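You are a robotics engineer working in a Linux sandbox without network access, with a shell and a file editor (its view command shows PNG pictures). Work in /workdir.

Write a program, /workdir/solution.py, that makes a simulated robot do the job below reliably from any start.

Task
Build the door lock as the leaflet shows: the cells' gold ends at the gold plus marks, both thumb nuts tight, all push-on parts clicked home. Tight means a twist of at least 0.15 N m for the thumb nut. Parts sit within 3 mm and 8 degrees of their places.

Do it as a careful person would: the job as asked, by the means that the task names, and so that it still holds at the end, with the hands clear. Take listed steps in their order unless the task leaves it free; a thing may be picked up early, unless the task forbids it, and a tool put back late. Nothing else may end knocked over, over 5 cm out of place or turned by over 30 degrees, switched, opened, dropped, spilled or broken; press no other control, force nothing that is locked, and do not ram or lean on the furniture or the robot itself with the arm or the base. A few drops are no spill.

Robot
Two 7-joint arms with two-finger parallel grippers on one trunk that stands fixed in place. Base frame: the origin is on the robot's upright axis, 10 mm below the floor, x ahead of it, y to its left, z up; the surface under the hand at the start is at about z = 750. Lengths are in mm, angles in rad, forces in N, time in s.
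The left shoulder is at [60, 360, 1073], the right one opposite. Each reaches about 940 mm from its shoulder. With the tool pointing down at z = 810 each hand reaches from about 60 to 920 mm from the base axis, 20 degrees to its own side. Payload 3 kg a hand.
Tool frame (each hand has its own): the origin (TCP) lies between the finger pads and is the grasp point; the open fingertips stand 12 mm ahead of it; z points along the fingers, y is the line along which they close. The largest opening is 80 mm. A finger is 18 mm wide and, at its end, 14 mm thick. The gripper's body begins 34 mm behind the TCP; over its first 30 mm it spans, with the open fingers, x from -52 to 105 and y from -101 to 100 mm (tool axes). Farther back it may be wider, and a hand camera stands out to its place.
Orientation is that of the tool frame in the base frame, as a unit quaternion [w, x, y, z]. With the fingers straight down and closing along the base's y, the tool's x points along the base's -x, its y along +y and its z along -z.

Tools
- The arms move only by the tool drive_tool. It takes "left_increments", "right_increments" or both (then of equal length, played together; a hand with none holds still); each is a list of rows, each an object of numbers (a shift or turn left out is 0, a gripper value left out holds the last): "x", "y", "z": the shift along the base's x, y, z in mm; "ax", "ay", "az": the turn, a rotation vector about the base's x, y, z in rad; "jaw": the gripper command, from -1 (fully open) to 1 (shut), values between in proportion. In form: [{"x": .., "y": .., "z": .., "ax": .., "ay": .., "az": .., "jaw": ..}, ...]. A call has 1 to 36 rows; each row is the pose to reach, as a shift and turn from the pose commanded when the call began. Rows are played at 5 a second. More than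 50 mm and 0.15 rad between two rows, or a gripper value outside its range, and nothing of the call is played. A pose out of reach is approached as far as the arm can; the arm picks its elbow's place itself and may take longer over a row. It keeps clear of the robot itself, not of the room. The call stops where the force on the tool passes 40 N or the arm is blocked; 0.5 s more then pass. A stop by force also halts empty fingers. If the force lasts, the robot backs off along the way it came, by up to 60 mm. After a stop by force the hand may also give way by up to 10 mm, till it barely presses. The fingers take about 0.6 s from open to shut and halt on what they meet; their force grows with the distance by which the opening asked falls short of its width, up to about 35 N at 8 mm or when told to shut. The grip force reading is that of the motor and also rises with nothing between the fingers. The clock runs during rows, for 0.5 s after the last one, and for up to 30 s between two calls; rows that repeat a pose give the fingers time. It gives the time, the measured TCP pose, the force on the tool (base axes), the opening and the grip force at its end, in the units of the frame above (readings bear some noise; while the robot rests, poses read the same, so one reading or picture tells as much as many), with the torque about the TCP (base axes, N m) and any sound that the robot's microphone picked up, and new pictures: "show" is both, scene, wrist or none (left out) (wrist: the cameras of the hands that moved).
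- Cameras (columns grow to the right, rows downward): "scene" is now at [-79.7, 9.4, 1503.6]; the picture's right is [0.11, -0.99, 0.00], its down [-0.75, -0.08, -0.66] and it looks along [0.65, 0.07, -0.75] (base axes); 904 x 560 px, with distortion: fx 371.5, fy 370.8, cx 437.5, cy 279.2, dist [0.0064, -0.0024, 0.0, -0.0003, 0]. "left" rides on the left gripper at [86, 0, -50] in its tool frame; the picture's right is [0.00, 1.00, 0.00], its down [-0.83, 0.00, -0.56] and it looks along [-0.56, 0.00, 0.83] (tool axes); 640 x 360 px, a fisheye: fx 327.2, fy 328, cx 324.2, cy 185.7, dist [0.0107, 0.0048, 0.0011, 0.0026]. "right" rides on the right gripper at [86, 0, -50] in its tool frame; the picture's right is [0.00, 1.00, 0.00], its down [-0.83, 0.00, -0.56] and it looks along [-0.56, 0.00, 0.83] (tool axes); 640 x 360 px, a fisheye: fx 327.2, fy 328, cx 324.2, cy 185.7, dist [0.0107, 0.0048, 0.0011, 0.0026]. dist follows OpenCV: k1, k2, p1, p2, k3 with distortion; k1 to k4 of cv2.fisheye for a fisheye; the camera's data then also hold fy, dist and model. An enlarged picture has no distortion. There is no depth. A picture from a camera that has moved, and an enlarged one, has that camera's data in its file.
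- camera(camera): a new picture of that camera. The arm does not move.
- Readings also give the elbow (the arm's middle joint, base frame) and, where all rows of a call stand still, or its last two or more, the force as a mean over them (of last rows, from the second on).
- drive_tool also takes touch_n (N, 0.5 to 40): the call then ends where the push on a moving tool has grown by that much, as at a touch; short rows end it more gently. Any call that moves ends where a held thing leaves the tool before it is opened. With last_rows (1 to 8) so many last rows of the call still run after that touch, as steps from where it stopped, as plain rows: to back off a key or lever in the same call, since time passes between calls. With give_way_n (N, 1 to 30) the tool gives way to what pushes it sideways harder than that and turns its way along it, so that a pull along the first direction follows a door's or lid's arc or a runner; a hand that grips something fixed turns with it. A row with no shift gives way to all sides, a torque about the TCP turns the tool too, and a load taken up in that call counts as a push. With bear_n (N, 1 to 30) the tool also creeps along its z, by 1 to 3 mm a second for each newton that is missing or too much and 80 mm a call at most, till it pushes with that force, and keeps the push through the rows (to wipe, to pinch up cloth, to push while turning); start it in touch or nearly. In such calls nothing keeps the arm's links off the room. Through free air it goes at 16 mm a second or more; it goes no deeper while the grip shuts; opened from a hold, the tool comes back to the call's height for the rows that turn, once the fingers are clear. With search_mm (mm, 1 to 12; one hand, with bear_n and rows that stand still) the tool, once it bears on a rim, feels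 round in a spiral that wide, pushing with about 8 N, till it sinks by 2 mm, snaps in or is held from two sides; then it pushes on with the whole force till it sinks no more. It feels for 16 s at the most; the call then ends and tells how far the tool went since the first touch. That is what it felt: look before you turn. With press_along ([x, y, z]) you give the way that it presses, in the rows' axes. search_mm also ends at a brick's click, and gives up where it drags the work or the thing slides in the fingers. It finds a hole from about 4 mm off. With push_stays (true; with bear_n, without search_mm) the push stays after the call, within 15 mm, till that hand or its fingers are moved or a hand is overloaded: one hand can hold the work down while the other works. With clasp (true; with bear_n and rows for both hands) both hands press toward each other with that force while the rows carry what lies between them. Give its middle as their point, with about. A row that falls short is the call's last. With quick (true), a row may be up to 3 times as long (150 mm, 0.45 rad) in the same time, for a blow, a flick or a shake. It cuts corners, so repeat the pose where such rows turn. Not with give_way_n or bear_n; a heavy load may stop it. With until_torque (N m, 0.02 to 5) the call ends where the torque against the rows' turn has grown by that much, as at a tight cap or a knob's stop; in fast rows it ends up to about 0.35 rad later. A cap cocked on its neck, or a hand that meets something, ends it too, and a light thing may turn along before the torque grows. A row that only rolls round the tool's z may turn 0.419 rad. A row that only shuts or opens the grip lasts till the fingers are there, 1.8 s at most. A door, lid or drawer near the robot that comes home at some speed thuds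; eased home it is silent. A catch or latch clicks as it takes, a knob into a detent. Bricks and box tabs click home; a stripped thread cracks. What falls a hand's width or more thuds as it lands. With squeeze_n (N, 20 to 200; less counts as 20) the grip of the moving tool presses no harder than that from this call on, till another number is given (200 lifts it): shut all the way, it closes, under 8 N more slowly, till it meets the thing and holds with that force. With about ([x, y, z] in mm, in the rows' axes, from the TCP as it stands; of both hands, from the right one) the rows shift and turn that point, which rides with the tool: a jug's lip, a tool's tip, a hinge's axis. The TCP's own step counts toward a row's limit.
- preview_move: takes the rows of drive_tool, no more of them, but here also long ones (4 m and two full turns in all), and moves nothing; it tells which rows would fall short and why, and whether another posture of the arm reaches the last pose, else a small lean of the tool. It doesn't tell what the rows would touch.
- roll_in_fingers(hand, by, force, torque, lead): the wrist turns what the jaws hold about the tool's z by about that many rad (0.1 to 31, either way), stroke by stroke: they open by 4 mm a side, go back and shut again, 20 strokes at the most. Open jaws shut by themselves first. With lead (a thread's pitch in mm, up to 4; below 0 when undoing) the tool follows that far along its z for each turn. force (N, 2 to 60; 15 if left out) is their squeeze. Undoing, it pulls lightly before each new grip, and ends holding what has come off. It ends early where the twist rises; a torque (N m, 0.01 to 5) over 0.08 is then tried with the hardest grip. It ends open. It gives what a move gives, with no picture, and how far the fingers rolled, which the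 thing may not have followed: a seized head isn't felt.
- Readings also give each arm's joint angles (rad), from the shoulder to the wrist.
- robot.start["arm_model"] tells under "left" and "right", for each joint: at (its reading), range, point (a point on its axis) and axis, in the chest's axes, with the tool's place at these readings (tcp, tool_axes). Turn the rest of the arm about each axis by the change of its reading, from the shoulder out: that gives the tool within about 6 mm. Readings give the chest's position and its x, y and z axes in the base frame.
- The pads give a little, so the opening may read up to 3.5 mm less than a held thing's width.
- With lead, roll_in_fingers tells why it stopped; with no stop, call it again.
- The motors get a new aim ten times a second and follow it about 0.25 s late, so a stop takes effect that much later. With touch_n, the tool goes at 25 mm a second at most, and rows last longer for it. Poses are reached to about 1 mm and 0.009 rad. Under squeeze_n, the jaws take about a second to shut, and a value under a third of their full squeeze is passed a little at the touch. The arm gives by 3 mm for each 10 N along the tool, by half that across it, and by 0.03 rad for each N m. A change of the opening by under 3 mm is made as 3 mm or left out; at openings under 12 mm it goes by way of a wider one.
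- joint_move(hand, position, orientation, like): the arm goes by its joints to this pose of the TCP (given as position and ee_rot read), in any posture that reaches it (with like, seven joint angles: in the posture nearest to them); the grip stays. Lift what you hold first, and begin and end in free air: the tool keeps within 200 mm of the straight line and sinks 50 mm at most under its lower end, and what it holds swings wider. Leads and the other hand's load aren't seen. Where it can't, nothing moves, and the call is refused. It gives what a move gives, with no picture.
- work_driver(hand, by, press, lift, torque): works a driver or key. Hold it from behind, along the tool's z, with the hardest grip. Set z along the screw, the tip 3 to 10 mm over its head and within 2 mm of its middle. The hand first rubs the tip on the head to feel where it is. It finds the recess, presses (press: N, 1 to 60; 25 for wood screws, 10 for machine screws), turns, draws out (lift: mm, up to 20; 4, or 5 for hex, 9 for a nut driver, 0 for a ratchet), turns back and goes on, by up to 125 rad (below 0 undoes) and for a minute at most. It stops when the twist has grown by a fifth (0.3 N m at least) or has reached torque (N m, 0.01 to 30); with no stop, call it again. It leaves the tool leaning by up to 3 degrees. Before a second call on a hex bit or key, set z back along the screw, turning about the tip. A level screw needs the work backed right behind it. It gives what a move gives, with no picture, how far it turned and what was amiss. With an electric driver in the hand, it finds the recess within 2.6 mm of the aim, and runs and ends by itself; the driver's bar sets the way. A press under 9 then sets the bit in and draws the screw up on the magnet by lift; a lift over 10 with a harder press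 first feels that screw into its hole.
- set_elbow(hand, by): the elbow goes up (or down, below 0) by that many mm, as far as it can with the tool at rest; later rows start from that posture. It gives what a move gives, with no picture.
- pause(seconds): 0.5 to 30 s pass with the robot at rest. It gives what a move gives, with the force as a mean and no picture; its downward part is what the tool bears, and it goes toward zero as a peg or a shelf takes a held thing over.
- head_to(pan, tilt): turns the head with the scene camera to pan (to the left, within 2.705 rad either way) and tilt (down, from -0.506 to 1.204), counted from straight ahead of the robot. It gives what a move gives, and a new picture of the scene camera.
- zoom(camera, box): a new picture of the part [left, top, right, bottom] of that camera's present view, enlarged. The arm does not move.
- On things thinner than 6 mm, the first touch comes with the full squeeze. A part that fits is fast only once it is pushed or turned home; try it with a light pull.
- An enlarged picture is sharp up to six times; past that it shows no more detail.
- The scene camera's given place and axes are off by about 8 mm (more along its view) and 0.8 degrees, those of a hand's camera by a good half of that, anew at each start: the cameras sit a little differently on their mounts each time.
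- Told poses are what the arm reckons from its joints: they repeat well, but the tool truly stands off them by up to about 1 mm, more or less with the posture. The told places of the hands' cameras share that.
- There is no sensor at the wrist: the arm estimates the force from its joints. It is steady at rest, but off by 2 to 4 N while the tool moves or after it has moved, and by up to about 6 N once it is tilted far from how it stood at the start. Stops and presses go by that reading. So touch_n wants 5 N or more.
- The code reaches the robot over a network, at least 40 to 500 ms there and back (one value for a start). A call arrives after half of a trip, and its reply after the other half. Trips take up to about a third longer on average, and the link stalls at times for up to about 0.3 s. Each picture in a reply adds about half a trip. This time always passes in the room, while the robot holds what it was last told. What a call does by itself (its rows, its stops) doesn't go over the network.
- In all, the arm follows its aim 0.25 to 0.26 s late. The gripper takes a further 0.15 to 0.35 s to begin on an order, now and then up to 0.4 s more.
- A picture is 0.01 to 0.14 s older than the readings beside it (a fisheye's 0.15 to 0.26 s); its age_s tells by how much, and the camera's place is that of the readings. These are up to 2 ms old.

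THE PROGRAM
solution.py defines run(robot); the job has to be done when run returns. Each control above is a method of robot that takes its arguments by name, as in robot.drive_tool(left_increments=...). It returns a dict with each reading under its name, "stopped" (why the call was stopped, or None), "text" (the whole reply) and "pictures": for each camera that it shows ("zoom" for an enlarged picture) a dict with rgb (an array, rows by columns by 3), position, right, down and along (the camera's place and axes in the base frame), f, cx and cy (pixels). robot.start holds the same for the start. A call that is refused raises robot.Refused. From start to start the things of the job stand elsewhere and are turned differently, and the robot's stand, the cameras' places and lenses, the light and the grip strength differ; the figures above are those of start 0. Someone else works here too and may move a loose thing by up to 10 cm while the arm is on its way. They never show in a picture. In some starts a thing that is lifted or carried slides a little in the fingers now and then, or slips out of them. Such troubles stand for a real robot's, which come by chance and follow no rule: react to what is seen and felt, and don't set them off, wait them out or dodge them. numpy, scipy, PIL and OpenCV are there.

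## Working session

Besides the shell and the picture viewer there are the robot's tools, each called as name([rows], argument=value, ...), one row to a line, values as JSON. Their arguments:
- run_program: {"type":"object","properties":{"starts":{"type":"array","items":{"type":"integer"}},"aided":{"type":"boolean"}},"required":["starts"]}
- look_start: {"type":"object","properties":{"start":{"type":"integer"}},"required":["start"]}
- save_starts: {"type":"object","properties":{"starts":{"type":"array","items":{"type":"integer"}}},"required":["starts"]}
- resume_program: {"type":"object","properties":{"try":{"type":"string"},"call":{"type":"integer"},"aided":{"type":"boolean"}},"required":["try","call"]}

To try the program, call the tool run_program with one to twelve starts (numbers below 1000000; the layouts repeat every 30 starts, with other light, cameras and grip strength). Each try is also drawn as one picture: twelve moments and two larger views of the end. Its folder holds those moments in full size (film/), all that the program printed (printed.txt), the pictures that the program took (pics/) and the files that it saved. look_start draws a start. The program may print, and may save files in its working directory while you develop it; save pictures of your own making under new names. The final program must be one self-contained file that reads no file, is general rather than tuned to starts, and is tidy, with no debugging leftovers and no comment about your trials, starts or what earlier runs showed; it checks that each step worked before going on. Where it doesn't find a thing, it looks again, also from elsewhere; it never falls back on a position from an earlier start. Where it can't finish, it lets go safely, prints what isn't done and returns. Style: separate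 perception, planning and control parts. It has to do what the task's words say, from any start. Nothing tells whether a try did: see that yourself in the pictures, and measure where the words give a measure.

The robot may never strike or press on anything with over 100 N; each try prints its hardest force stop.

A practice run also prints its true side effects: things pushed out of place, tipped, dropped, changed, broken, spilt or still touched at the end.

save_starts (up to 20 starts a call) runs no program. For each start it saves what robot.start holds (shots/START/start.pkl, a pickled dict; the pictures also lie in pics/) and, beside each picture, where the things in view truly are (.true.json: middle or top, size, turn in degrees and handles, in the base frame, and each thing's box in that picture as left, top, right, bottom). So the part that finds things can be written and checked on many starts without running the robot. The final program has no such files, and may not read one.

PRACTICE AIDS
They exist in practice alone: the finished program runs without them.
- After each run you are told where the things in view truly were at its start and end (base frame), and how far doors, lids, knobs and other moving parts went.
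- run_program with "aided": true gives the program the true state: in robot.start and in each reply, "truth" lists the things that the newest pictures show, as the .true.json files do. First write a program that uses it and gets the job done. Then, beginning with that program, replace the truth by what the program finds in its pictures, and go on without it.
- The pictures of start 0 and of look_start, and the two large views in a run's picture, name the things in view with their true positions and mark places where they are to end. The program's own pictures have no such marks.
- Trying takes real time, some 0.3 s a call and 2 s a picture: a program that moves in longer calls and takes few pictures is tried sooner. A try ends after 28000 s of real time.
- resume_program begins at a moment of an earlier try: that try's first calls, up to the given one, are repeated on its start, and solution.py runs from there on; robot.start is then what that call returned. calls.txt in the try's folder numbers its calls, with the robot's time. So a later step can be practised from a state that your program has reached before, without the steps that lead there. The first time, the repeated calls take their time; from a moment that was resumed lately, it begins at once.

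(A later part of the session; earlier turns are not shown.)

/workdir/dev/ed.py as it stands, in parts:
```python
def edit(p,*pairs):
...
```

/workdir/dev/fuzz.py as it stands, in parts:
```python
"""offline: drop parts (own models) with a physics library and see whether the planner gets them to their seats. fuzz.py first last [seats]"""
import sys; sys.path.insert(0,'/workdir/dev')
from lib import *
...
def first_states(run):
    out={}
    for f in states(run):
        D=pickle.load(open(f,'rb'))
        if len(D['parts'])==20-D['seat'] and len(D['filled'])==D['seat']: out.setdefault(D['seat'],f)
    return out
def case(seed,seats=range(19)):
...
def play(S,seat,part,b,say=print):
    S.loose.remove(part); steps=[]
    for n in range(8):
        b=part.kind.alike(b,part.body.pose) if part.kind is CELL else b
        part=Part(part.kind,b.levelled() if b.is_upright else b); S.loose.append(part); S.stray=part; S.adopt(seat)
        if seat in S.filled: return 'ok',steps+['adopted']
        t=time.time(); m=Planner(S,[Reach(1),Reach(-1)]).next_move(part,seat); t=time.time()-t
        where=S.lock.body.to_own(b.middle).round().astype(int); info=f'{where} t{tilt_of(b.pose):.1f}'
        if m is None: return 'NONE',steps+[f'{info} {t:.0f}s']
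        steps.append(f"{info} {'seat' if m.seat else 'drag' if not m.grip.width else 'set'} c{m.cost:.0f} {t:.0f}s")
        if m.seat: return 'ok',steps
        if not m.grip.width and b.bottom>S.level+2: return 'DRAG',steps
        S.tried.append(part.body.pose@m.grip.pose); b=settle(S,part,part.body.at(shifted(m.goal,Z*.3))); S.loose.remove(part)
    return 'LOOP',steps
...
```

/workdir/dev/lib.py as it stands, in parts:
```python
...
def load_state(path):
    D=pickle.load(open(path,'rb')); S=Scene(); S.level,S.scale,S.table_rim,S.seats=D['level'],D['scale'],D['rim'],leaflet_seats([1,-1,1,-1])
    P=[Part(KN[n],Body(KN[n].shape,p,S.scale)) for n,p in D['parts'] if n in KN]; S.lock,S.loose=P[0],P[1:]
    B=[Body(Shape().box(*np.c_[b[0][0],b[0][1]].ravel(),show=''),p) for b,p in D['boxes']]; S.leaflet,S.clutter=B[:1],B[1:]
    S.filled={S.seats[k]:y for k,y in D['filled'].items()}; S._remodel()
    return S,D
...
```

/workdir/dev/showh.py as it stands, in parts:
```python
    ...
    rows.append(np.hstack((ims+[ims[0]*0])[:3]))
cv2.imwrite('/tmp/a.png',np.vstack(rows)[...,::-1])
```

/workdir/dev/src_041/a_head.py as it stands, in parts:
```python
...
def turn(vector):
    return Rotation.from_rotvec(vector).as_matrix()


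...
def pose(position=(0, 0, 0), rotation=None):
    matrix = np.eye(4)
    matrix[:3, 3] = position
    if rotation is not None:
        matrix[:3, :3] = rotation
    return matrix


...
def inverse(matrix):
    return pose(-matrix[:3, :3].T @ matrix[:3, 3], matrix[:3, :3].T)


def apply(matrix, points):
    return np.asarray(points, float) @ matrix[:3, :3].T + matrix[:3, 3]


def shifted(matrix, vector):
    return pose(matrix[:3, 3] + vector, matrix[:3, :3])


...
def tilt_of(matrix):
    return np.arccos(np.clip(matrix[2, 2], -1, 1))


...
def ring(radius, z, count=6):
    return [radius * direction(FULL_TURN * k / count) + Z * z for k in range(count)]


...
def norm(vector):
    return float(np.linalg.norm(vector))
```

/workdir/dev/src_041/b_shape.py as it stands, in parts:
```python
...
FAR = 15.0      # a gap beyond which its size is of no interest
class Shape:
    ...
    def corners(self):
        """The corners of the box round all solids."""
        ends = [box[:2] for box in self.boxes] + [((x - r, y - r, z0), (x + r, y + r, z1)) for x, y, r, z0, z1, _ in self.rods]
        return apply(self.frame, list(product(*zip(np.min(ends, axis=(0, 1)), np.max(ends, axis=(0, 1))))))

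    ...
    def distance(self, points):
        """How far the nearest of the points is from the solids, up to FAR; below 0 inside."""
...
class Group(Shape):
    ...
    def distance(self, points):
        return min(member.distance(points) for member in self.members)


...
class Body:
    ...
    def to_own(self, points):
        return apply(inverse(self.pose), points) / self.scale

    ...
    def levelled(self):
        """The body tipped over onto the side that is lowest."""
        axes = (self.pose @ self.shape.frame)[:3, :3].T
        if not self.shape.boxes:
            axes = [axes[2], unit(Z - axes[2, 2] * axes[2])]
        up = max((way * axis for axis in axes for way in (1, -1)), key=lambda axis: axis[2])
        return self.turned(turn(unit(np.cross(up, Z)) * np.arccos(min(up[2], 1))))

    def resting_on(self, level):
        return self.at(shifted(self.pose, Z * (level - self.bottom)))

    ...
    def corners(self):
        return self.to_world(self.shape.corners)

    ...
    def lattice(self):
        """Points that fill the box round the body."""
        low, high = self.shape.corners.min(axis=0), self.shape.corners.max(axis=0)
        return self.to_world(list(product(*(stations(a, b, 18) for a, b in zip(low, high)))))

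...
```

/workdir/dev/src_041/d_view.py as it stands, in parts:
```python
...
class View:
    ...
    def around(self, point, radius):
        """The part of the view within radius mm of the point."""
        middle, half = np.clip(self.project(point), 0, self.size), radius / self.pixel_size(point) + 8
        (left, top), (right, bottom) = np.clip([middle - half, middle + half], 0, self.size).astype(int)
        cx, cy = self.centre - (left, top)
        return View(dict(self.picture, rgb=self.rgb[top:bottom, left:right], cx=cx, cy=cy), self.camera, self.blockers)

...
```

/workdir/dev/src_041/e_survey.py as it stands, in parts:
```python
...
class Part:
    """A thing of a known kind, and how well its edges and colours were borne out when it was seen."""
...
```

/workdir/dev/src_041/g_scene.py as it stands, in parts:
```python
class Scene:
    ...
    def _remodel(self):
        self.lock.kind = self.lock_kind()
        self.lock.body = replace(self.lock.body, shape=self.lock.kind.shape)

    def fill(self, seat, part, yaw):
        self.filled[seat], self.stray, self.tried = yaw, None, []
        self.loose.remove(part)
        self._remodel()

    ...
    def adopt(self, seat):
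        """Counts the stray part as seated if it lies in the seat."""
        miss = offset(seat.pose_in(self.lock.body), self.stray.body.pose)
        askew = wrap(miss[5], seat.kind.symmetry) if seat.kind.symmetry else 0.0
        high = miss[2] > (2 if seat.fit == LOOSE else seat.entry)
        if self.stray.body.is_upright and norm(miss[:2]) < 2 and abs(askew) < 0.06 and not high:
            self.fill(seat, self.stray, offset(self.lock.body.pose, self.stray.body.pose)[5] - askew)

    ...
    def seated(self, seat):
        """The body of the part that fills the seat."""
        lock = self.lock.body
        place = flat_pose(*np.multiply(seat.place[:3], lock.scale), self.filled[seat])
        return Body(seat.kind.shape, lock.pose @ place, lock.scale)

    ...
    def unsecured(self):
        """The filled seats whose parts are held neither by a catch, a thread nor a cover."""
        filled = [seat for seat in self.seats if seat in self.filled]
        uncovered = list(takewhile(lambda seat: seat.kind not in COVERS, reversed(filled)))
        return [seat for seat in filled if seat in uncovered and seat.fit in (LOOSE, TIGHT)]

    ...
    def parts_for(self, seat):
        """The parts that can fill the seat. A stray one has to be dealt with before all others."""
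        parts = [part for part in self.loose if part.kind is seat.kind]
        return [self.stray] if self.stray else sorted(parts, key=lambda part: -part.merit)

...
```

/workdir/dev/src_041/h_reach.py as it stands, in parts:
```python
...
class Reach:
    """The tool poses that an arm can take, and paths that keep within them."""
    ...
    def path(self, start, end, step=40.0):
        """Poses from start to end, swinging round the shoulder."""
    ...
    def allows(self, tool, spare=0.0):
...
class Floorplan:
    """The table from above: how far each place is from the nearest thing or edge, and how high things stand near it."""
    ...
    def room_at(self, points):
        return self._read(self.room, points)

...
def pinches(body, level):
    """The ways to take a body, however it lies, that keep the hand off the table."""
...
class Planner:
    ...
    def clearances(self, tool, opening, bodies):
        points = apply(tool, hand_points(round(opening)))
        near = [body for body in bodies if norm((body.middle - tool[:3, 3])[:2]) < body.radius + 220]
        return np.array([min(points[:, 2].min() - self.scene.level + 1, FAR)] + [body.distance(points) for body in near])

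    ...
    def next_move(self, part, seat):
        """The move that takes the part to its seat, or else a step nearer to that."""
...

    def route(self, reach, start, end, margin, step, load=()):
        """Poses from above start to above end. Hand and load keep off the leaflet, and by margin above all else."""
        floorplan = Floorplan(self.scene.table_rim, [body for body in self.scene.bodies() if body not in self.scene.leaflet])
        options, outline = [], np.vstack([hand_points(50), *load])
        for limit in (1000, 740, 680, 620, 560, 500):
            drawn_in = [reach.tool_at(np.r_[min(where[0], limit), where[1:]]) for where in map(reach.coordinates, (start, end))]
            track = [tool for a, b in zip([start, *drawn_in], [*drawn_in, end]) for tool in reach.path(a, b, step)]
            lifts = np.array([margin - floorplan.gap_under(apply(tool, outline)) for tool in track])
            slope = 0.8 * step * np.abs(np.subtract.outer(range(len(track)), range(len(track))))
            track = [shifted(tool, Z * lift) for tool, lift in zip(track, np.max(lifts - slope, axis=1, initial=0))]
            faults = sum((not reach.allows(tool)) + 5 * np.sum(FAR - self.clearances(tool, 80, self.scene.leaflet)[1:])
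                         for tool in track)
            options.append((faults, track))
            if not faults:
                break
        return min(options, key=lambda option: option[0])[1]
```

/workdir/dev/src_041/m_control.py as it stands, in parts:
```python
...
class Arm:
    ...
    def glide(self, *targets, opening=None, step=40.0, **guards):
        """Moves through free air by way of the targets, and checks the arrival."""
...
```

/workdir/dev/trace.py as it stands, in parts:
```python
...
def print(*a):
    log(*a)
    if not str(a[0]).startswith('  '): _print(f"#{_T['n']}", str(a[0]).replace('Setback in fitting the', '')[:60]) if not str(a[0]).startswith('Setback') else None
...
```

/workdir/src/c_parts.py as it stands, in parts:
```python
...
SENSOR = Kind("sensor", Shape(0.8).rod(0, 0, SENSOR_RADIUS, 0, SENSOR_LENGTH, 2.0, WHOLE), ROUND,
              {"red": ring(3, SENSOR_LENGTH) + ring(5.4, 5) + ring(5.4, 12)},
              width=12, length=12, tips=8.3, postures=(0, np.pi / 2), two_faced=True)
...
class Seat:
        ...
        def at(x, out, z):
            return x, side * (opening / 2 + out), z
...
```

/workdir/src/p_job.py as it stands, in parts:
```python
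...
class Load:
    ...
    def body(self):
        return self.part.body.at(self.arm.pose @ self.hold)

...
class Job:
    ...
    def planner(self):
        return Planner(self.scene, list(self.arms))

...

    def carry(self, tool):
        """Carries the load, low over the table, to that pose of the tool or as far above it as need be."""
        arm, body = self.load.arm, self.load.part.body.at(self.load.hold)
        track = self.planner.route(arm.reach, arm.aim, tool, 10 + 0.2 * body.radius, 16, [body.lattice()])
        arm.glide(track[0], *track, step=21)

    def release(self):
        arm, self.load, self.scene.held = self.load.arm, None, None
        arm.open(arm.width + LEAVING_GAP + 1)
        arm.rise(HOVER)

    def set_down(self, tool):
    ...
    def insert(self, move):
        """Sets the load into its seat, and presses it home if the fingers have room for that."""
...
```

```bash
cd /workdir && cat src/a_head.py src/b_shape.py
```

```text
"""Builds the door lock of the leaflet with two arms.

Geometry    poses as 4x4 matrices
Models      the parts as solids, and their seats in the case
Perception  finds the parts in pictures by their colours and by fitting the models' edges
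Planning    kinematics, clearances, and the choice of hands, grips and places
Control     guarded arm and finger moves
Job         the leaflet's steps, each checked before the next

Lengths are in mm, angles in rad, forces in N.
"""
from dataclasses import dataclass, field, replace
from functools import cached_property, lru_cache, partial
from itertools import cycle, groupby, islice, product, takewhile

import cv2
import numpy as np
from scipy.ndimage import gaussian_filter1d
from scipy.spatial.transform import Rotation

# =====================================================================================
# Geometry
# =====================================================================================

X, Y, Z = np.eye(3)
HALF_TURN, FULL_TURN = np.pi, 2 * np.pi
DOWN = np.diag([-1.0, 1.0, -1.0])


def turn(vector):
    return Rotation.from_rotvec(vector).as_matrix()


def turn_vector(matrix):
    return Rotation.from_matrix(matrix[:3, :3]).as_rotvec()


def pose(position=(0, 0, 0), rotation=None):
    matrix = np.eye(4)
    matrix[:3, 3] = position
    if rotation is not None:
        matrix[:3, :3] = rotation
    return matrix


def flat_pose(x, y, z, yaw=0.0):
    return pose((x, y, z), turn(Z * yaw))


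def inverse(matrix):
    return pose(-matrix[:3, :3].T @ matrix[:3, 3], matrix[:3, :3].T)


def apply(matrix, points):
    return np.asarray(points, float) @ matrix[:3, :3].T + matrix[:3, 3]


def shifted(matrix, vector):
    return pose(matrix[:3, 3] + vector, matrix[:3, :3])


def nudged(matrix, change):
    """The pose shifted by change[:3] and turned by change[3:6], both in its own axes."""
    return matrix @ pose(change[:3], turn(change[3:6]))


def offset(start, end):
    """The change for which nudged(start, change) is end."""
    step = inverse(start) @ end
    return np.r_[step[:3, 3], turn_vector(step)]


def yaw_of(matrix):
    return np.arctan2(matrix[1, 0] - matrix[0, 1], matrix[0, 0] + matrix[1, 1])


def tilt_of(matrix):
    return np.arccos(np.clip(matrix[2, 2], -1, 1))


def direction(yaw):
    return np.array([np.cos(yaw), np.sin(yaw), 0.0])


def ring(radius, z, count=6):
    return [radius * direction(FULL_TURN * k / count) + Z * z for k in range(count)]


def grid(xs, ys, z):
    return list(product(xs, ys, [z]))


def stations(first, last, most):
    """Evenly spaced values from first to last, no farther apart than most."""
    return np.linspace(first, last, int(abs(last - first) / most) + 2)


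def tool_pose(position, heading, lean=(0, 0, 0)):
    """The tool pointing down, its camera looking toward heading, then leant by a level rotation vector."""
    return pose(position, turn(lean) @ turn(Z * heading) @ DOWN)


def heading_of(tool):
    return yaw_of(tool[:3, :3] @ DOWN)


def lean_of(tool):
    return turn_vector(tool[:3, :3] @ DOWN @ turn(-Z * heading_of(tool)))


def wrap(angle, period=FULL_TURN):
    return (angle + period / 2) % period - period / 2


def unit(vectors):
    return vectors / (np.linalg.norm(vectors, axis=-1, keepdims=True) + 1e-12)


def norm(vector):
    return float(np.linalg.norm(vector))


# =====================================================================================
# Models
# =====================================================================================

FAR = 15.0      # a gap beyond which its size is of no interest


class Shape:
    """A thing as solids that block the view, and as points along the edges that show in pictures.

    An edge point has a place on the core of its rounding, a tangent, the normals of the two faces
    that meet there, and the rounding's radius.
    """

    def __init__(self, spacing=1.5):
        self.spacing = spacing
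        self.rows = [np.zeros((0, 13))]
        self.boxes = []             # low corner, high corner and rounding
        self.rods = []              # x, y, radius, bottom, top and rounding
        self.frame = np.eye(4)      # where the solids' axes lie

    @cached_property
    def edges(self):
        return np.vstack(self.rows)

    @cached_property
    def corners(self):
        """The corners of the box round all solids."""
        ends = [box[:2] for box in self.boxes] + [((x - r, y - r, z0), (x + r, y + r, z1)) for x, y, r, z0, z1, _ in self.rods]
        return apply(self.frame, list(product(*zip(np.min(ends, axis=(0, 1)), np.max(ends, axis=(0, 1))))))

    @cached_property
    def skin(self):
        """Points all over the surface."""
        points, step = [], 1.6 * self.spacing
        for low, high, rounding in self.boxes:
            lattice = np.array(list(product(*(stations(a, b, step) for a, b in zip(low, high)))))
            shell = lattice[np.any((lattice == low) | (lattice == high), axis=1)]
            core = np.clip(shell, low + rounding, high - rounding)
            points.append(core + rounding * unit(shell - core))
        for x, y, radius, z0, z1, rounding in self.rods:
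            ends = product(stations(1, radius - rounding, step), (z0, z1))
            side = product([radius], stations(z0 + rounding, z1 - rounding, step))
            points += [np.add(ring(r, z, 36), (x, y, 0)) for r, z in (*ends, *side)]
        return np.vstack([apply(self.frame, np.vstack(points)), self.edges[self.edges[:, 12] == 0, :3]])

    def placed(self, frame):
        """A copy of the shape, moved to frame."""
        shape = Shape(self.spacing)
        shape.boxes, shape.rods, shape.frame = self.boxes, self.rods, frame @ self.frame
        directions = [self.edges[:, i:i + 3] @ frame[:3, :3].T for i in (3, 6, 9)]
        shape.rows = [np.hstack([apply(frame, self.edges[:, :3]), *directions, self.edges[:, 12:]])]
        return shape

    def _fractions(self, length):
        count = int(length / self.spacing + 0.37) + 1
        return (np.arange(count)[:, None] + 0.5) / count

    def _add(self, points, tangents, first, second, rounding):
        columns = np.broadcast_arrays(points, tangents, first, second)
        self.rows.append(np.hstack(columns + (np.full((len(points), 1), rounding),)))

    def line(self, start, end, first=Z, second=Z, rounding=0.0):
        start, end = np.array(start, float), np.array(end, float)
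        points = start + self._fractions(norm(end - start)) * (end - start)
        self._add(points, unit(end - start), first, second, rounding)
        return self

    def circle(self, x, y, z, radius, face=Z, side=0, rounding=0.0):
        """A round mark (side 0), an outer rim (side 1) or the rim of a hole (side -1)."""
        angle = 2 * np.pi * self._fractions(2 * np.pi * radius)
        outward = np.cos(angle) * X + np.sin(angle) * Y
        core = (x, y, z) + outward * (radius - side * rounding) - face * rounding
        self._add(core, np.cross(Z, outward), face, side * outward if side else face, rounding)
        return self

    def band(self, z, radius):
        """A mark round the side of a rod on the axis."""
        angle = 2 * np.pi * self._fractions(2 * np.pi * radius)
        outward = np.cos(angle) * X + np.sin(angle) * Y
        self._add(outward * radius + Z * z, np.cross(Z, outward), outward, outward, 0.0)
        return self

    def mark(self, x0, x1, y0, y1, z):
        corners = [(x0, y0, z), (x1, y0, z), (x1, y1, z), (x0, y1, z)]
        for start, end in zip(corners, corners[1:] + corners[:1]):
            self.line(start, end)
        return self

    def box(self, x0, x1, y0, y1, z0, z1, rounding=0.0, show="top sides"):
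        self.boxes.append((np.array((x0, y0, z0)), np.array((x1, y1, z1)), rounding))
        r = rounding
        corners = [(x0 + r, y0 + r), (x1 - r, y0 + r), (x1 - r, y1 - r), (x0 + r, y1 - r)]
        normals = [-Y, X, Y, -X]
        for i, (corner, normal) in enumerate(zip(corners, normals)):
            following = corners[(i + 1) % 4]
            if "top" in show:
                self.line((*corner, z1 - r), (*following, z1 - r), Z, normal, r)
            if "foot" in show:
                self.line((*corner, z0 + r), (*following, z0 + r), -Z, normal, r)
            if "seam" in show:
                self.line((*corner, z0) + r * normal, (*following, z0) + r * normal, normal, normal)
            if "sides" in show:
                self.line((*corner, z0 + r), (*corner, z1 - r), normal, normals[i - 1], r)
        return self

    def rod(self, x, y, radius, z0, z1, rounding=0.0, show="top sides", solid=True):
        if solid:
            self.rods.append((x, y, radius, z0, z1, rounding))
        if "top" in show:
            self.circle(x, y, z1, radius, Z, 1, rounding)
        if "foot" in show:
            self.circle(x, y, z0, radius, -Z, 1, rounding)
        if "sides" in show:
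            for way in (1, -1):
                ends = [(x, y, z0 + rounding), (x, y, z1 - rounding)][::way]
                self.line(*ends, 0 * Z, 0 * Z, radius)
        return self

    def gear(self, count, root, tip, root_width, tip_width, height):
        self.rod(0, 0, root, 0, height, show="")
        for k in range(count):
            rotation = turn(Z * 2 * np.pi * k / count)
            outline = [(root, -root_width / 2), (tip, -tip_width / 2), (tip, tip_width / 2), (root, root_width / 2)]
            corners = [rotation @ (x, y, height) for x, y in outline]
            normals = [unit(np.cross(b - a, Z)) for a, b in zip(corners, corners[1:])]
            for a, b, normal in zip(corners, corners[1:], normals):
                self.line(a, b, Z, normal)
            for i in (1, 2):
                self.line(corners[i] - Z * height, corners[i], normals[i - 1], normals[i])
            self.line(corners[1] - Z * height, corners[2] - Z * height, -Z, normals[1])
        return self

    def blank(self):
        """The gear as it looks when its teeth blur."""
        shape = Shape(self.spacing)
        for k, (x, y, radius, *rest) in enumerate(self.rods):
            shape.rod(x, y, radius + 1.6 * (k == 0), *rest, show="top sides foot")
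        return shape

    def outline(self, eye):
        """Where the edges lie as seen from eye, and which of them face it."""
        core, tangent, first, second = (self.edges[:, i:i + 3] for i in (0, 3, 6, 9))
        rounding = self.edges[:, 12:]
        distance = np.linalg.norm(eye - core, axis=1, keepdims=True)
        sight = (eye - core) / distance
        across = unit(np.cross(tangent, sight))
        between = first + second
        across[np.sum(across * between, axis=1) < 0] *= -1
        facing = np.sum(first * sight, axis=1) > 0, np.sum(second * sight, axis=1) > 0
        flank = ~first.any(axis=1)
        crease = facing[0] & facing[1]
        outward = np.where(crease[:, None], unit(between), unit(across + sight * rounding / distance))
        seen = (facing[0] | facing[1] | flank) & ~(crease & (rounding[:, 0] > 1.5))
        return core + outward * rounding, tangent, seen

    def hides(self, points, eye, margin):
        """Which of the points lie behind the solids, these grown by margin."""
        points, eye = apply(inverse(self.frame), points), apply(inverse(self.frame), eye)
        hidden = np.zeros(len(points), bool)
        ray = eye - points
        ray[np.abs(ray) < 1e-6] = 1e-6
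        near = 0.6 / np.linalg.norm(ray, axis=1)
        for low, high, rounding in self.boxes:
            grown = margin - 0.3 * rounding
            low, high = (low - grown - points) / ray, (high + grown - points) / ray
            enter, leave = np.minimum(low, high).max(axis=1), np.maximum(low, high).min(axis=1)
            hidden |= (leave > np.maximum(enter, near)) & (enter < 1)
        square = np.sum(ray[:, :2] ** 2, axis=1)
        for x, y, radius, z0, z1, rounding in self.rods:
            start, grown = points[:, :2] - (x, y), margin - 0.3 * rounding
            middle = -np.sum(start * ray[:, :2], axis=1) / square
            half = middle ** 2 - (np.sum(start ** 2, axis=1) - (radius + grown) ** 2) / square
            half = np.sqrt(np.maximum(half, 0))
            low, high = (z0 - grown - points[:, 2]) / ray[:, 2], (z1 + grown - points[:, 2]) / ray[:, 2]
            enter = np.maximum(middle - half, np.minimum(low, high))
            leave = np.minimum(middle + half, np.maximum(low, high))
            hidden |= (leave > np.maximum(enter, near)) & (enter < 1)
        return hidden

    def distance(self, points):
        """How far the nearest of the points is from the solids, up to FAR; below 0 inside."""
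        near = np.all((points > self.corners.min(axis=0) - FAR) & (points < self.corners.max(axis=0) + FAR), axis=1)
        if not near.any():
            return FAR
        points = apply(inverse(self.frame), points[near])
        gaps = [np.maximum(low - points, points - high) for low, high, _ in self.boxes]
        for x, y, radius, z0, z1, _ in self.rods:
            along = np.maximum(z0 - points[:, 2], points[:, 2] - z1)
            gaps.append(np.c_[np.hypot(points[:, 0] - x, points[:, 1] - y) - radius, along])
        return min(FAR, *(np.min(np.linalg.norm(np.maximum(gap, 0), axis=1) + np.minimum(gap.max(axis=1), 0))
                          for gap in gaps))


class Group(Shape):
    """Several shapes as one."""

    def __init__(self, members):
        super().__init__()
        corners = np.vstack([member.corners for member in members])
        self.members, self.rows = members, [member.edges for member in members]
        self.boxes = [(corners.min(axis=0), corners.max(axis=0), 0.0)]

    @cached_property
    def skin(self):
        return np.vstack([member.skin for member in self.members])

    def hides(self, points, eye, margin):
        return np.any([member.hides(points, eye, margin) for member in self.members], axis=0)

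    def distance(self, points):
        return min(member.distance(points) for member in self.members)


@dataclass(eq=False)
class Body:
    """A shape at a pose, at the size that it has here."""
    shape: Shape
    pose: np.ndarray
    scale: float = 1.0

    def to_world(self, points):
        return apply(self.pose, np.asarray(points, float) * self.scale)

    def to_own(self, points):
        return apply(inverse(self.pose), points) / self.scale

    def at(self, new_pose):
        return Body(self.shape, new_pose, self.scale)

    def turned(self, rotation):
        """The body after that rotation about its middle."""
        return self.at(pose(self.middle, rotation) @ shifted(self.pose, -self.middle))

    def flipped(self):
        return self.turned(turn(self.pose[:3, 0] * HALF_TURN))

    def levelled(self):
        """The body tipped over onto the side that is lowest."""
        axes = (self.pose @ self.shape.frame)[:3, :3].T
        if not self.shape.boxes:
            axes = [axes[2], unit(Z - axes[2, 2] * axes[2])]
        up = max((way * axis for axis in axes for way in (1, -1)), key=lambda axis: axis[2])
        return self.turned(turn(unit(np.cross(up, Z)) * np.arccos(min(up[2], 1))))

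    def resting_on(self, level):
        return self.at(shifted(self.pose, Z * (level - self.bottom)))

    @property
    def is_upright(self):
        return tilt_of(self.pose) < 0.1

    @property
    def skin(self):
        return self.to_world(self.shape.skin)

    @property
    def bottom(self):
        return self.skin[:, 2].min()

    @property
    def position(self):
        return self.pose[:3, 3]

    @property
    def corners(self):
        return self.to_world(self.shape.corners)

    @property
    def middle(self):
        return self.corners.mean(axis=0)

    @property
    def radius(self):
        return norm(self.corners[0] - self.middle)

    def lattice(self):
        """Points that fill the box round the body."""
        low, high = self.shape.corners.min(axis=0), self.shape.corners.max(axis=0)
        return self.to_world(list(product(*(stations(a, b, 18) for a, b in zip(low, high)))))

    def hides(self, points, eye, margin=1.0):
        return self.shape.hides(self.to_own(points), self.to_own(eye), margin)

    def distance(self, points):
        return self.shape.distance(self.to_own(points)) * self.scale
```

```bash
cd /workdir && cat > dev/study.py <<'E'
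import sys; sys.path.insert(0,'/workdir/dev')
from fuzz import *
def askew(body,level,angles=(0.2,-0.2,0.4,-0.4)):
    for angle in angles:
        turned=body.turned(turn(Z*angle))
        for grip in pinches(turned,level):
            tool=turned.pose@grip.pose
            if grip.gap<10: yield replace(grip,pose=inverse(body.pose)@tool,gap=max(6,2+2*np.abs(apply(inverse(tool),body.skin)[:,1]).max()-grip.width))
def feasible(S,part,grips):
    P=Planner(S,[]); here=S.around(part); oth=[b for b in here if b is not part.body]
    for g in sorted(grips,key=lambda g:g.weakness):
        T=part.body.pose@g.pose
        if g.gap<14 or g.gap>14:
            if any(r.allows(T,5) for r in (Reach(1),Reach(-1))) and P.clearances(T,g.width,oth).min()>.2 and P.clearances(T,g.opening,here).min()>.3: return round(g.weakness,1)
seats=eval(sys.argv[3])
for seed in range(int(sys.argv[1]),int(sys.argv[2])):
    S,seat,part,b=case(seed,seats)
    if b.bottom<S.level+2: print(seed,part.kind.name,'table',flush=True); continue
    S.loose.remove(part); part=Part(part.kind,b.levelled() if b.is_upright else b); S.loose.append(part); S.stray=part; S.adopt(seat)
    if seat in S.filled: continue
    G=pinches(part.body,S.level); r=feasible(S,part,G)
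    if r: print(seed,part.kind.name,'ok',r,flush=True); continue
    out={'askew':feasible(S,part,list(askew(part.body,S.level))),'gap3':feasible(S,part,[replace(g,gap=3) for g in G if g.gap<10])}
    F=dict(S.filled); U=S.unsecured()
    near=sorted(U,key=lambda s:S.seated(s).distance(b.skin)+.01*norm(S.seated(s).middle-b.middle))
    for n in range(1,len(near)+1):
        S.filled={s:y for s,y in F.items() if s not in near[:n]}; S._remodel(); r=feasible(S,part,G)
        if r: out['without']=(n,r); break
    print(seed,part.kind.name,'NONE',S.lock.body.to_own(b.middle).round().astype(int),f't{tilt_of(b.pose):.1f}',out,flush=True)
E
export OMP_NUM_THREADS=1; (timeout 1500 python dev/study.py 0 80 [5] > /tmp/fa.txt 2>&1 &); (timeout 1500 python dev/study.py 0 330 [2,3,6,8,10,11,12,13,15,16,17] > /tmp/fb.txt 2>&1 &); sleep 570; cat /tmp/fa.txt /tmp/fb.txt | grep -vE " ok |table" | sed 's/np.float64//g' | cut -c1-150; tail -qn1 /tmp/fa.txt /tmp/fb.txt
```

```text
0 sensor NONE [-93 -18  10] t1.6 {'askew': None, 'gap3': None}
2 sensor NONE [-87 -14  10] t1.6 {'askew': None, 'gap3': None}
9 sensor NONE [-25 -41  10] t1.6 {'askew': None, 'gap3': None}
10 sensor NONE [-54 -33  12] t1.7 {'askew': (4.3), 'gap3': None, 'without': (1, (5.9))}
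14 sensor NONE [-83 -33  10] t1.6 {'askew': None, 'gap3': None}
15 sensor NONE [-15  17  14] t1.3 {'askew': None, 'gap3': None, 'without': (1, (9.2))}
16 sensor NONE [-75  18  14] t0.9 {'askew': None, 'gap3': None, 'without': (1, (5.0))}
17 sensor NONE [-85 -18  10] t1.6 {'askew': None, 'gap3': None}
21 sensor NONE [11 -6 12] t1.4 {'askew': None, 'gap3': None}
23 sensor NONE [-93  -8  10] t1.6 {'askew': (6.1), 'gap3': None}
27 sensor NONE [-87  17  10] t1.6 {'askew': None, 'gap3': None, 'without': (1, (4.6))}
31 sensor NONE [-80 -48  15] t0.8 {'askew': None, 'gap3': None}
38 sensor NONE [ -4 -49  10] t1.6 {'askew': None, 'gap3': None}
43 sensor NONE [-38 -21  12] t1.3 {'askew': (10.4), 'gap3': None, 'without': (4, (9.2))}
117 buzzer NONE [45 36 17] t1.1 {'askew': (5.2), 'gap3': None}
130 cell NONE [ 72 -24  11] t0.9 {'askew': None, 'gap3': None, 'without': (1, (18.4))}
200 motor NONE [-93  -1  12] t0.0 {'askew': (9.1), 'gap3': (11.0), 'without': (1, (8.5))}
43 sensor NONE [-38 -21  12] t1.3 {'askew': np.float64(10.4), 'gap3': None, 'without': (4, np.float64(9.2))}
271 buzzer table
```

```bash
cd /workdir && cat /tmp/fa.txt /tmp/fb.txt | awk '{k=$2; r=($0~/NONE/)?"NONE":($0~/table/)?"table":"ok"; c[k" "r]++} END{for(x in c) print x,c[x]}' | sort | tr '\n' ';'; echo; grep NONE /tmp/fa.txt | tail -n +15 | sed 's/np.float64//g'; grep NONE /tmp/fb.txt | tail -n +4| sed 's/np.float64//g'
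```

```text
button ok 10;button table 15;buzzer NONE 1;buzzer ok 9;buzzer table 15;cell NONE 1;cell ok 26;cell table 45;knob ok 16;knob table 9;motor NONE 1;motor ok 18;motor table 6;relay ok 11;relay table 14;sensor NONE 14;sensor ok 11;sensor table 20;thumb ok 8;thumb table 17;white ok 13;white table 12;yellow ok 16;yellow table 9;
```

```bash
cd /workdir && pkill -f study.py; python - <<'E'
import sys; sys.path.insert(0,'dev')
from ed import edit
edit('src/h_reach.py',"    def route(self, reach, start, end, margin, step, load=()):",'''    def bypass(self, reach, start, end):
        """The stops, up to end, of a way above the table that crosses as little of the lock as it can."""
        def cost(stops):
            track = np.array([tool[:3, 3] for a, b in zip([start, *stops], stops) for tool in reach.path(a, b, 8)])
            return np.sum(floorplan.room_at(track) < 20) + 0.1 * len(track)

        floorplan = Floorplan(self.scene.table_rim, [self.scene.lock.body])
        vias = [shifted(end, step) for radius in (80, 160, 240) for step in ring(radius, 0, 16)]
        vias = [via for via in vias if floorplan.room_at(via[:3, 3]) > 50 and reach.allows(via, spare=20)]
        return min([[end]] + [[via, end] for via in vias if self.clears_leaflet(via)], key=cost)

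    def route(self, reach, start, end, margin, step, load=()):''')
E
grep -n "leaflet" src/h_reach.py
```

```text
373:                        all(wall.distance(sweep) >= FAR for wall in self.scene.leaflet))
416:        return min([[end]] + [[via, end] for via in vias if self.clears_leaflet(via)], key=cost)
419:        """Poses from above start to above end. Hand and load keep off the leaflet, and by margin above all else."""
420:        floorplan = Floorplan(self.scene.table_rim, [body for body in self.scene.bodies() if body not in self.scene.leaflet])
428:            faults = sum((not reach.allows(tool)) + 5 * np.sum(FAR - self.clearances(tool, 80, self.scene.leaflet)[1:])
```

```bash
cd /workdir && python - <<'E'
import sys; sys.path.insert(0,'dev')
from ed import edit
edit('src/h_reach.py',("    def bypass(","    def route("),'''    def bypass(self, reach, start, end):
        """The stops, up to end, of a way above the table that crosses as little of the lock as it can."""
        def is_open(via):
            return (floorplan.room_at(via[:3, 3]) > 50 and reach.allows(via, spare=20) and
                    all(self.clearances(via, 80, self.scene.leaflet)[1:] >= FAR))

        def cost(stops):
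            track = np.array([tool[:3, 3] for a, b in zip([start, *stops], stops) for tool in reach.path(a, b, 8)])
            return np.sum(floorplan.room_at(track) < 20) + 0.1 * len(track)

        floorplan = Floorplan(self.scene.table_rim, [self.scene.lock.body])
        vias = [shifted(end, step) for radius in (80, 160, 240) for step in ring(radius, 0, 16)]
        return min([[end]] + [[via, end] for via in vias if is_open(via)], key=cost)

''')
edit('src/p_job.py',("    def carry(self, tool):","    def release("),'''    def carry(self, tool):
        """Carries the load, low over the table, to that pose of the tool or as far above it as need be.

        The sensor is taken round the lock, since it is small enough to be lost among the gears.
        """
        arm, body = self.load.arm, self.load.part.body.at(self.load.hold)
        for stop in self.planner.bypass(arm.reach, arm.aim, tool) if self.load.part.kind is SENSOR else [tool]:
            track = self.planner.route(arm.reach, arm.aim, stop, 10 + 0.2 * body.radius, 16, [body.lattice()])
            arm.glide(track[0], *track, step=21)

''')
E
cat > /tmp/b.py <<'E'
import sys; sys.path.insert(0,'/workdir/dev')
from fuzz import *
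import matplotlib; matplotlib.use('Agg'); import matplotlib.pyplot as plt
runs=[r.split('/')[-1] for r in sorted(glob.glob('/workdir/runs/039_*')+glob.glob('/workdir/runs/041_*'))]
fig,ax=plt.subplots(4,6,figsize=(16,9)); ax=ax.ravel()
for a,run in zip(ax,runs):
    F=first_states(run)
    if 5 not in F: continue
    S,D=load_state(F[5]); seat=S.seats[5]; part=S.parts_for(seat)[0]
    for b,c in ((S.lock.body,'k'),*[(l,'y') for l in S.leaflet]): h=cv2.convexHull(np.float32(b.corners[:,:2]))[:,0]; a.fill(-h[:,1],h[:,0],c=c,alpha=.3)
    a.plot(-S.table_rim[:,1],S.table_rim[:,0],'g')
    for n in range(4):
        P=Planner(S,[Reach(1),Reach(-1)]); m=P.next_move(part,seat)
        s,e=part.body.pose@m.grip.pose,shifted(m.goal@m.grip.pose,Z*20); t=time.time(); stops=P.bypass(m.reach,s,e); t=time.time()-t
        S.held=part; T=[s]
        for st in stops: T+=P.route(m.reach,T[-1],st,12,16,[part.body.at(inverse(m.grip.pose)).lattice()])
        S.held=None; ok=all(m.reach.allows(x) for x in T); T=np.array([x[:3,3] for x in T]); a.plot(-T[:,1],T[:,0],'r' if m.seat else 'b')
        if not ok or t>1: print(run,ok,t)
        if m.seat: break
        part.body=part.body.at(m.goal).levelled().resting_on(S.level)
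    a.set_aspect(1); a.set_xlim(-650,450); a.set_ylim(200,950); a.axis('off')
plt.tight_layout(pad=0); plt.savefig('/tmp/a.png',dpi=80)
E
OMP_NUM_THREADS=1 python /tmp/b.py
```

```text
Traceback (most recent call last):
  File "/tmp/b.py", line 3, in <module>
    import matplotlib; matplotlib.use('Agg'); import matplotlib.pyplot as plt
    ^^^^^^^^^^^^^^^^^
ModuleNotFoundError: No module named 'matplotlib'
```

```bash
cd /workdir && cat > /tmp/b.py <<'E'
import sys; sys.path.insert(0,'/workdir/dev')
from fuzz import *
runs=[r.split('/')[-1] for r in sorted(glob.glob('/workdir/runs/039_*')+glob.glob('/workdir/runs/041_*'))]
ims=[]
def px(p): return np.int32(np.c_[(650-p[:,1])/4.5,(950-p[:,0])/4.5])
for run in runs:
    F=first_states(run); a=np.full((170,240,3),255,np.uint8); ims.append(a)
    if 5 not in F: continue
    S,D=load_state(F[5]); seat=S.seats[5]; part=S.parts_for(seat)[0]
    for b,c in ((S.lock.body,(170,170,170)),*[(l,(150,255,255)) for l in S.leaflet]): cv2.fillConvexPoly(a,cv2.convexHull(px(b.corners)),c)
    cv2.polylines(a,[px(S.table_rim)],True,(0,160,0))
    for n in range(4):
        P=Planner(S,[Reach(1),Reach(-1)]); m=P.next_move(part,seat)
        s,e=part.body.pose@m.grip.pose,shifted(m.goal@m.grip.pose,Z*20); t=time.time(); stops=P.bypass(m.reach,s,e); t=time.time()-t
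        S.held=part; T=[s]
        for st in stops: T+=P.route(m.reach,T[-1],st,12,16,[part.body.at(inverse(m.grip.pose)).lattice()])
        S.held=None; ok=all(m.reach.allows(x) for x in T); T=np.array([x[:3,3] for x in T]); cv2.polylines(a,[px(T)],False,(0,0,255) if m.seat else (255,0,0))
        if not ok or t>1: print(run,ok,t)
        if m.seat: break
        part.body=part.body.at(m.goal).levelled().resting_on(S.level)
cv2.imwrite('/tmp/a.png',np.vstack([np.hstack(ims[k:k+6]) for k in range(0,24,6)]))
E
OMP_NUM_THREADS=1 python /tmp/b.py
```

```text
(no output)
```

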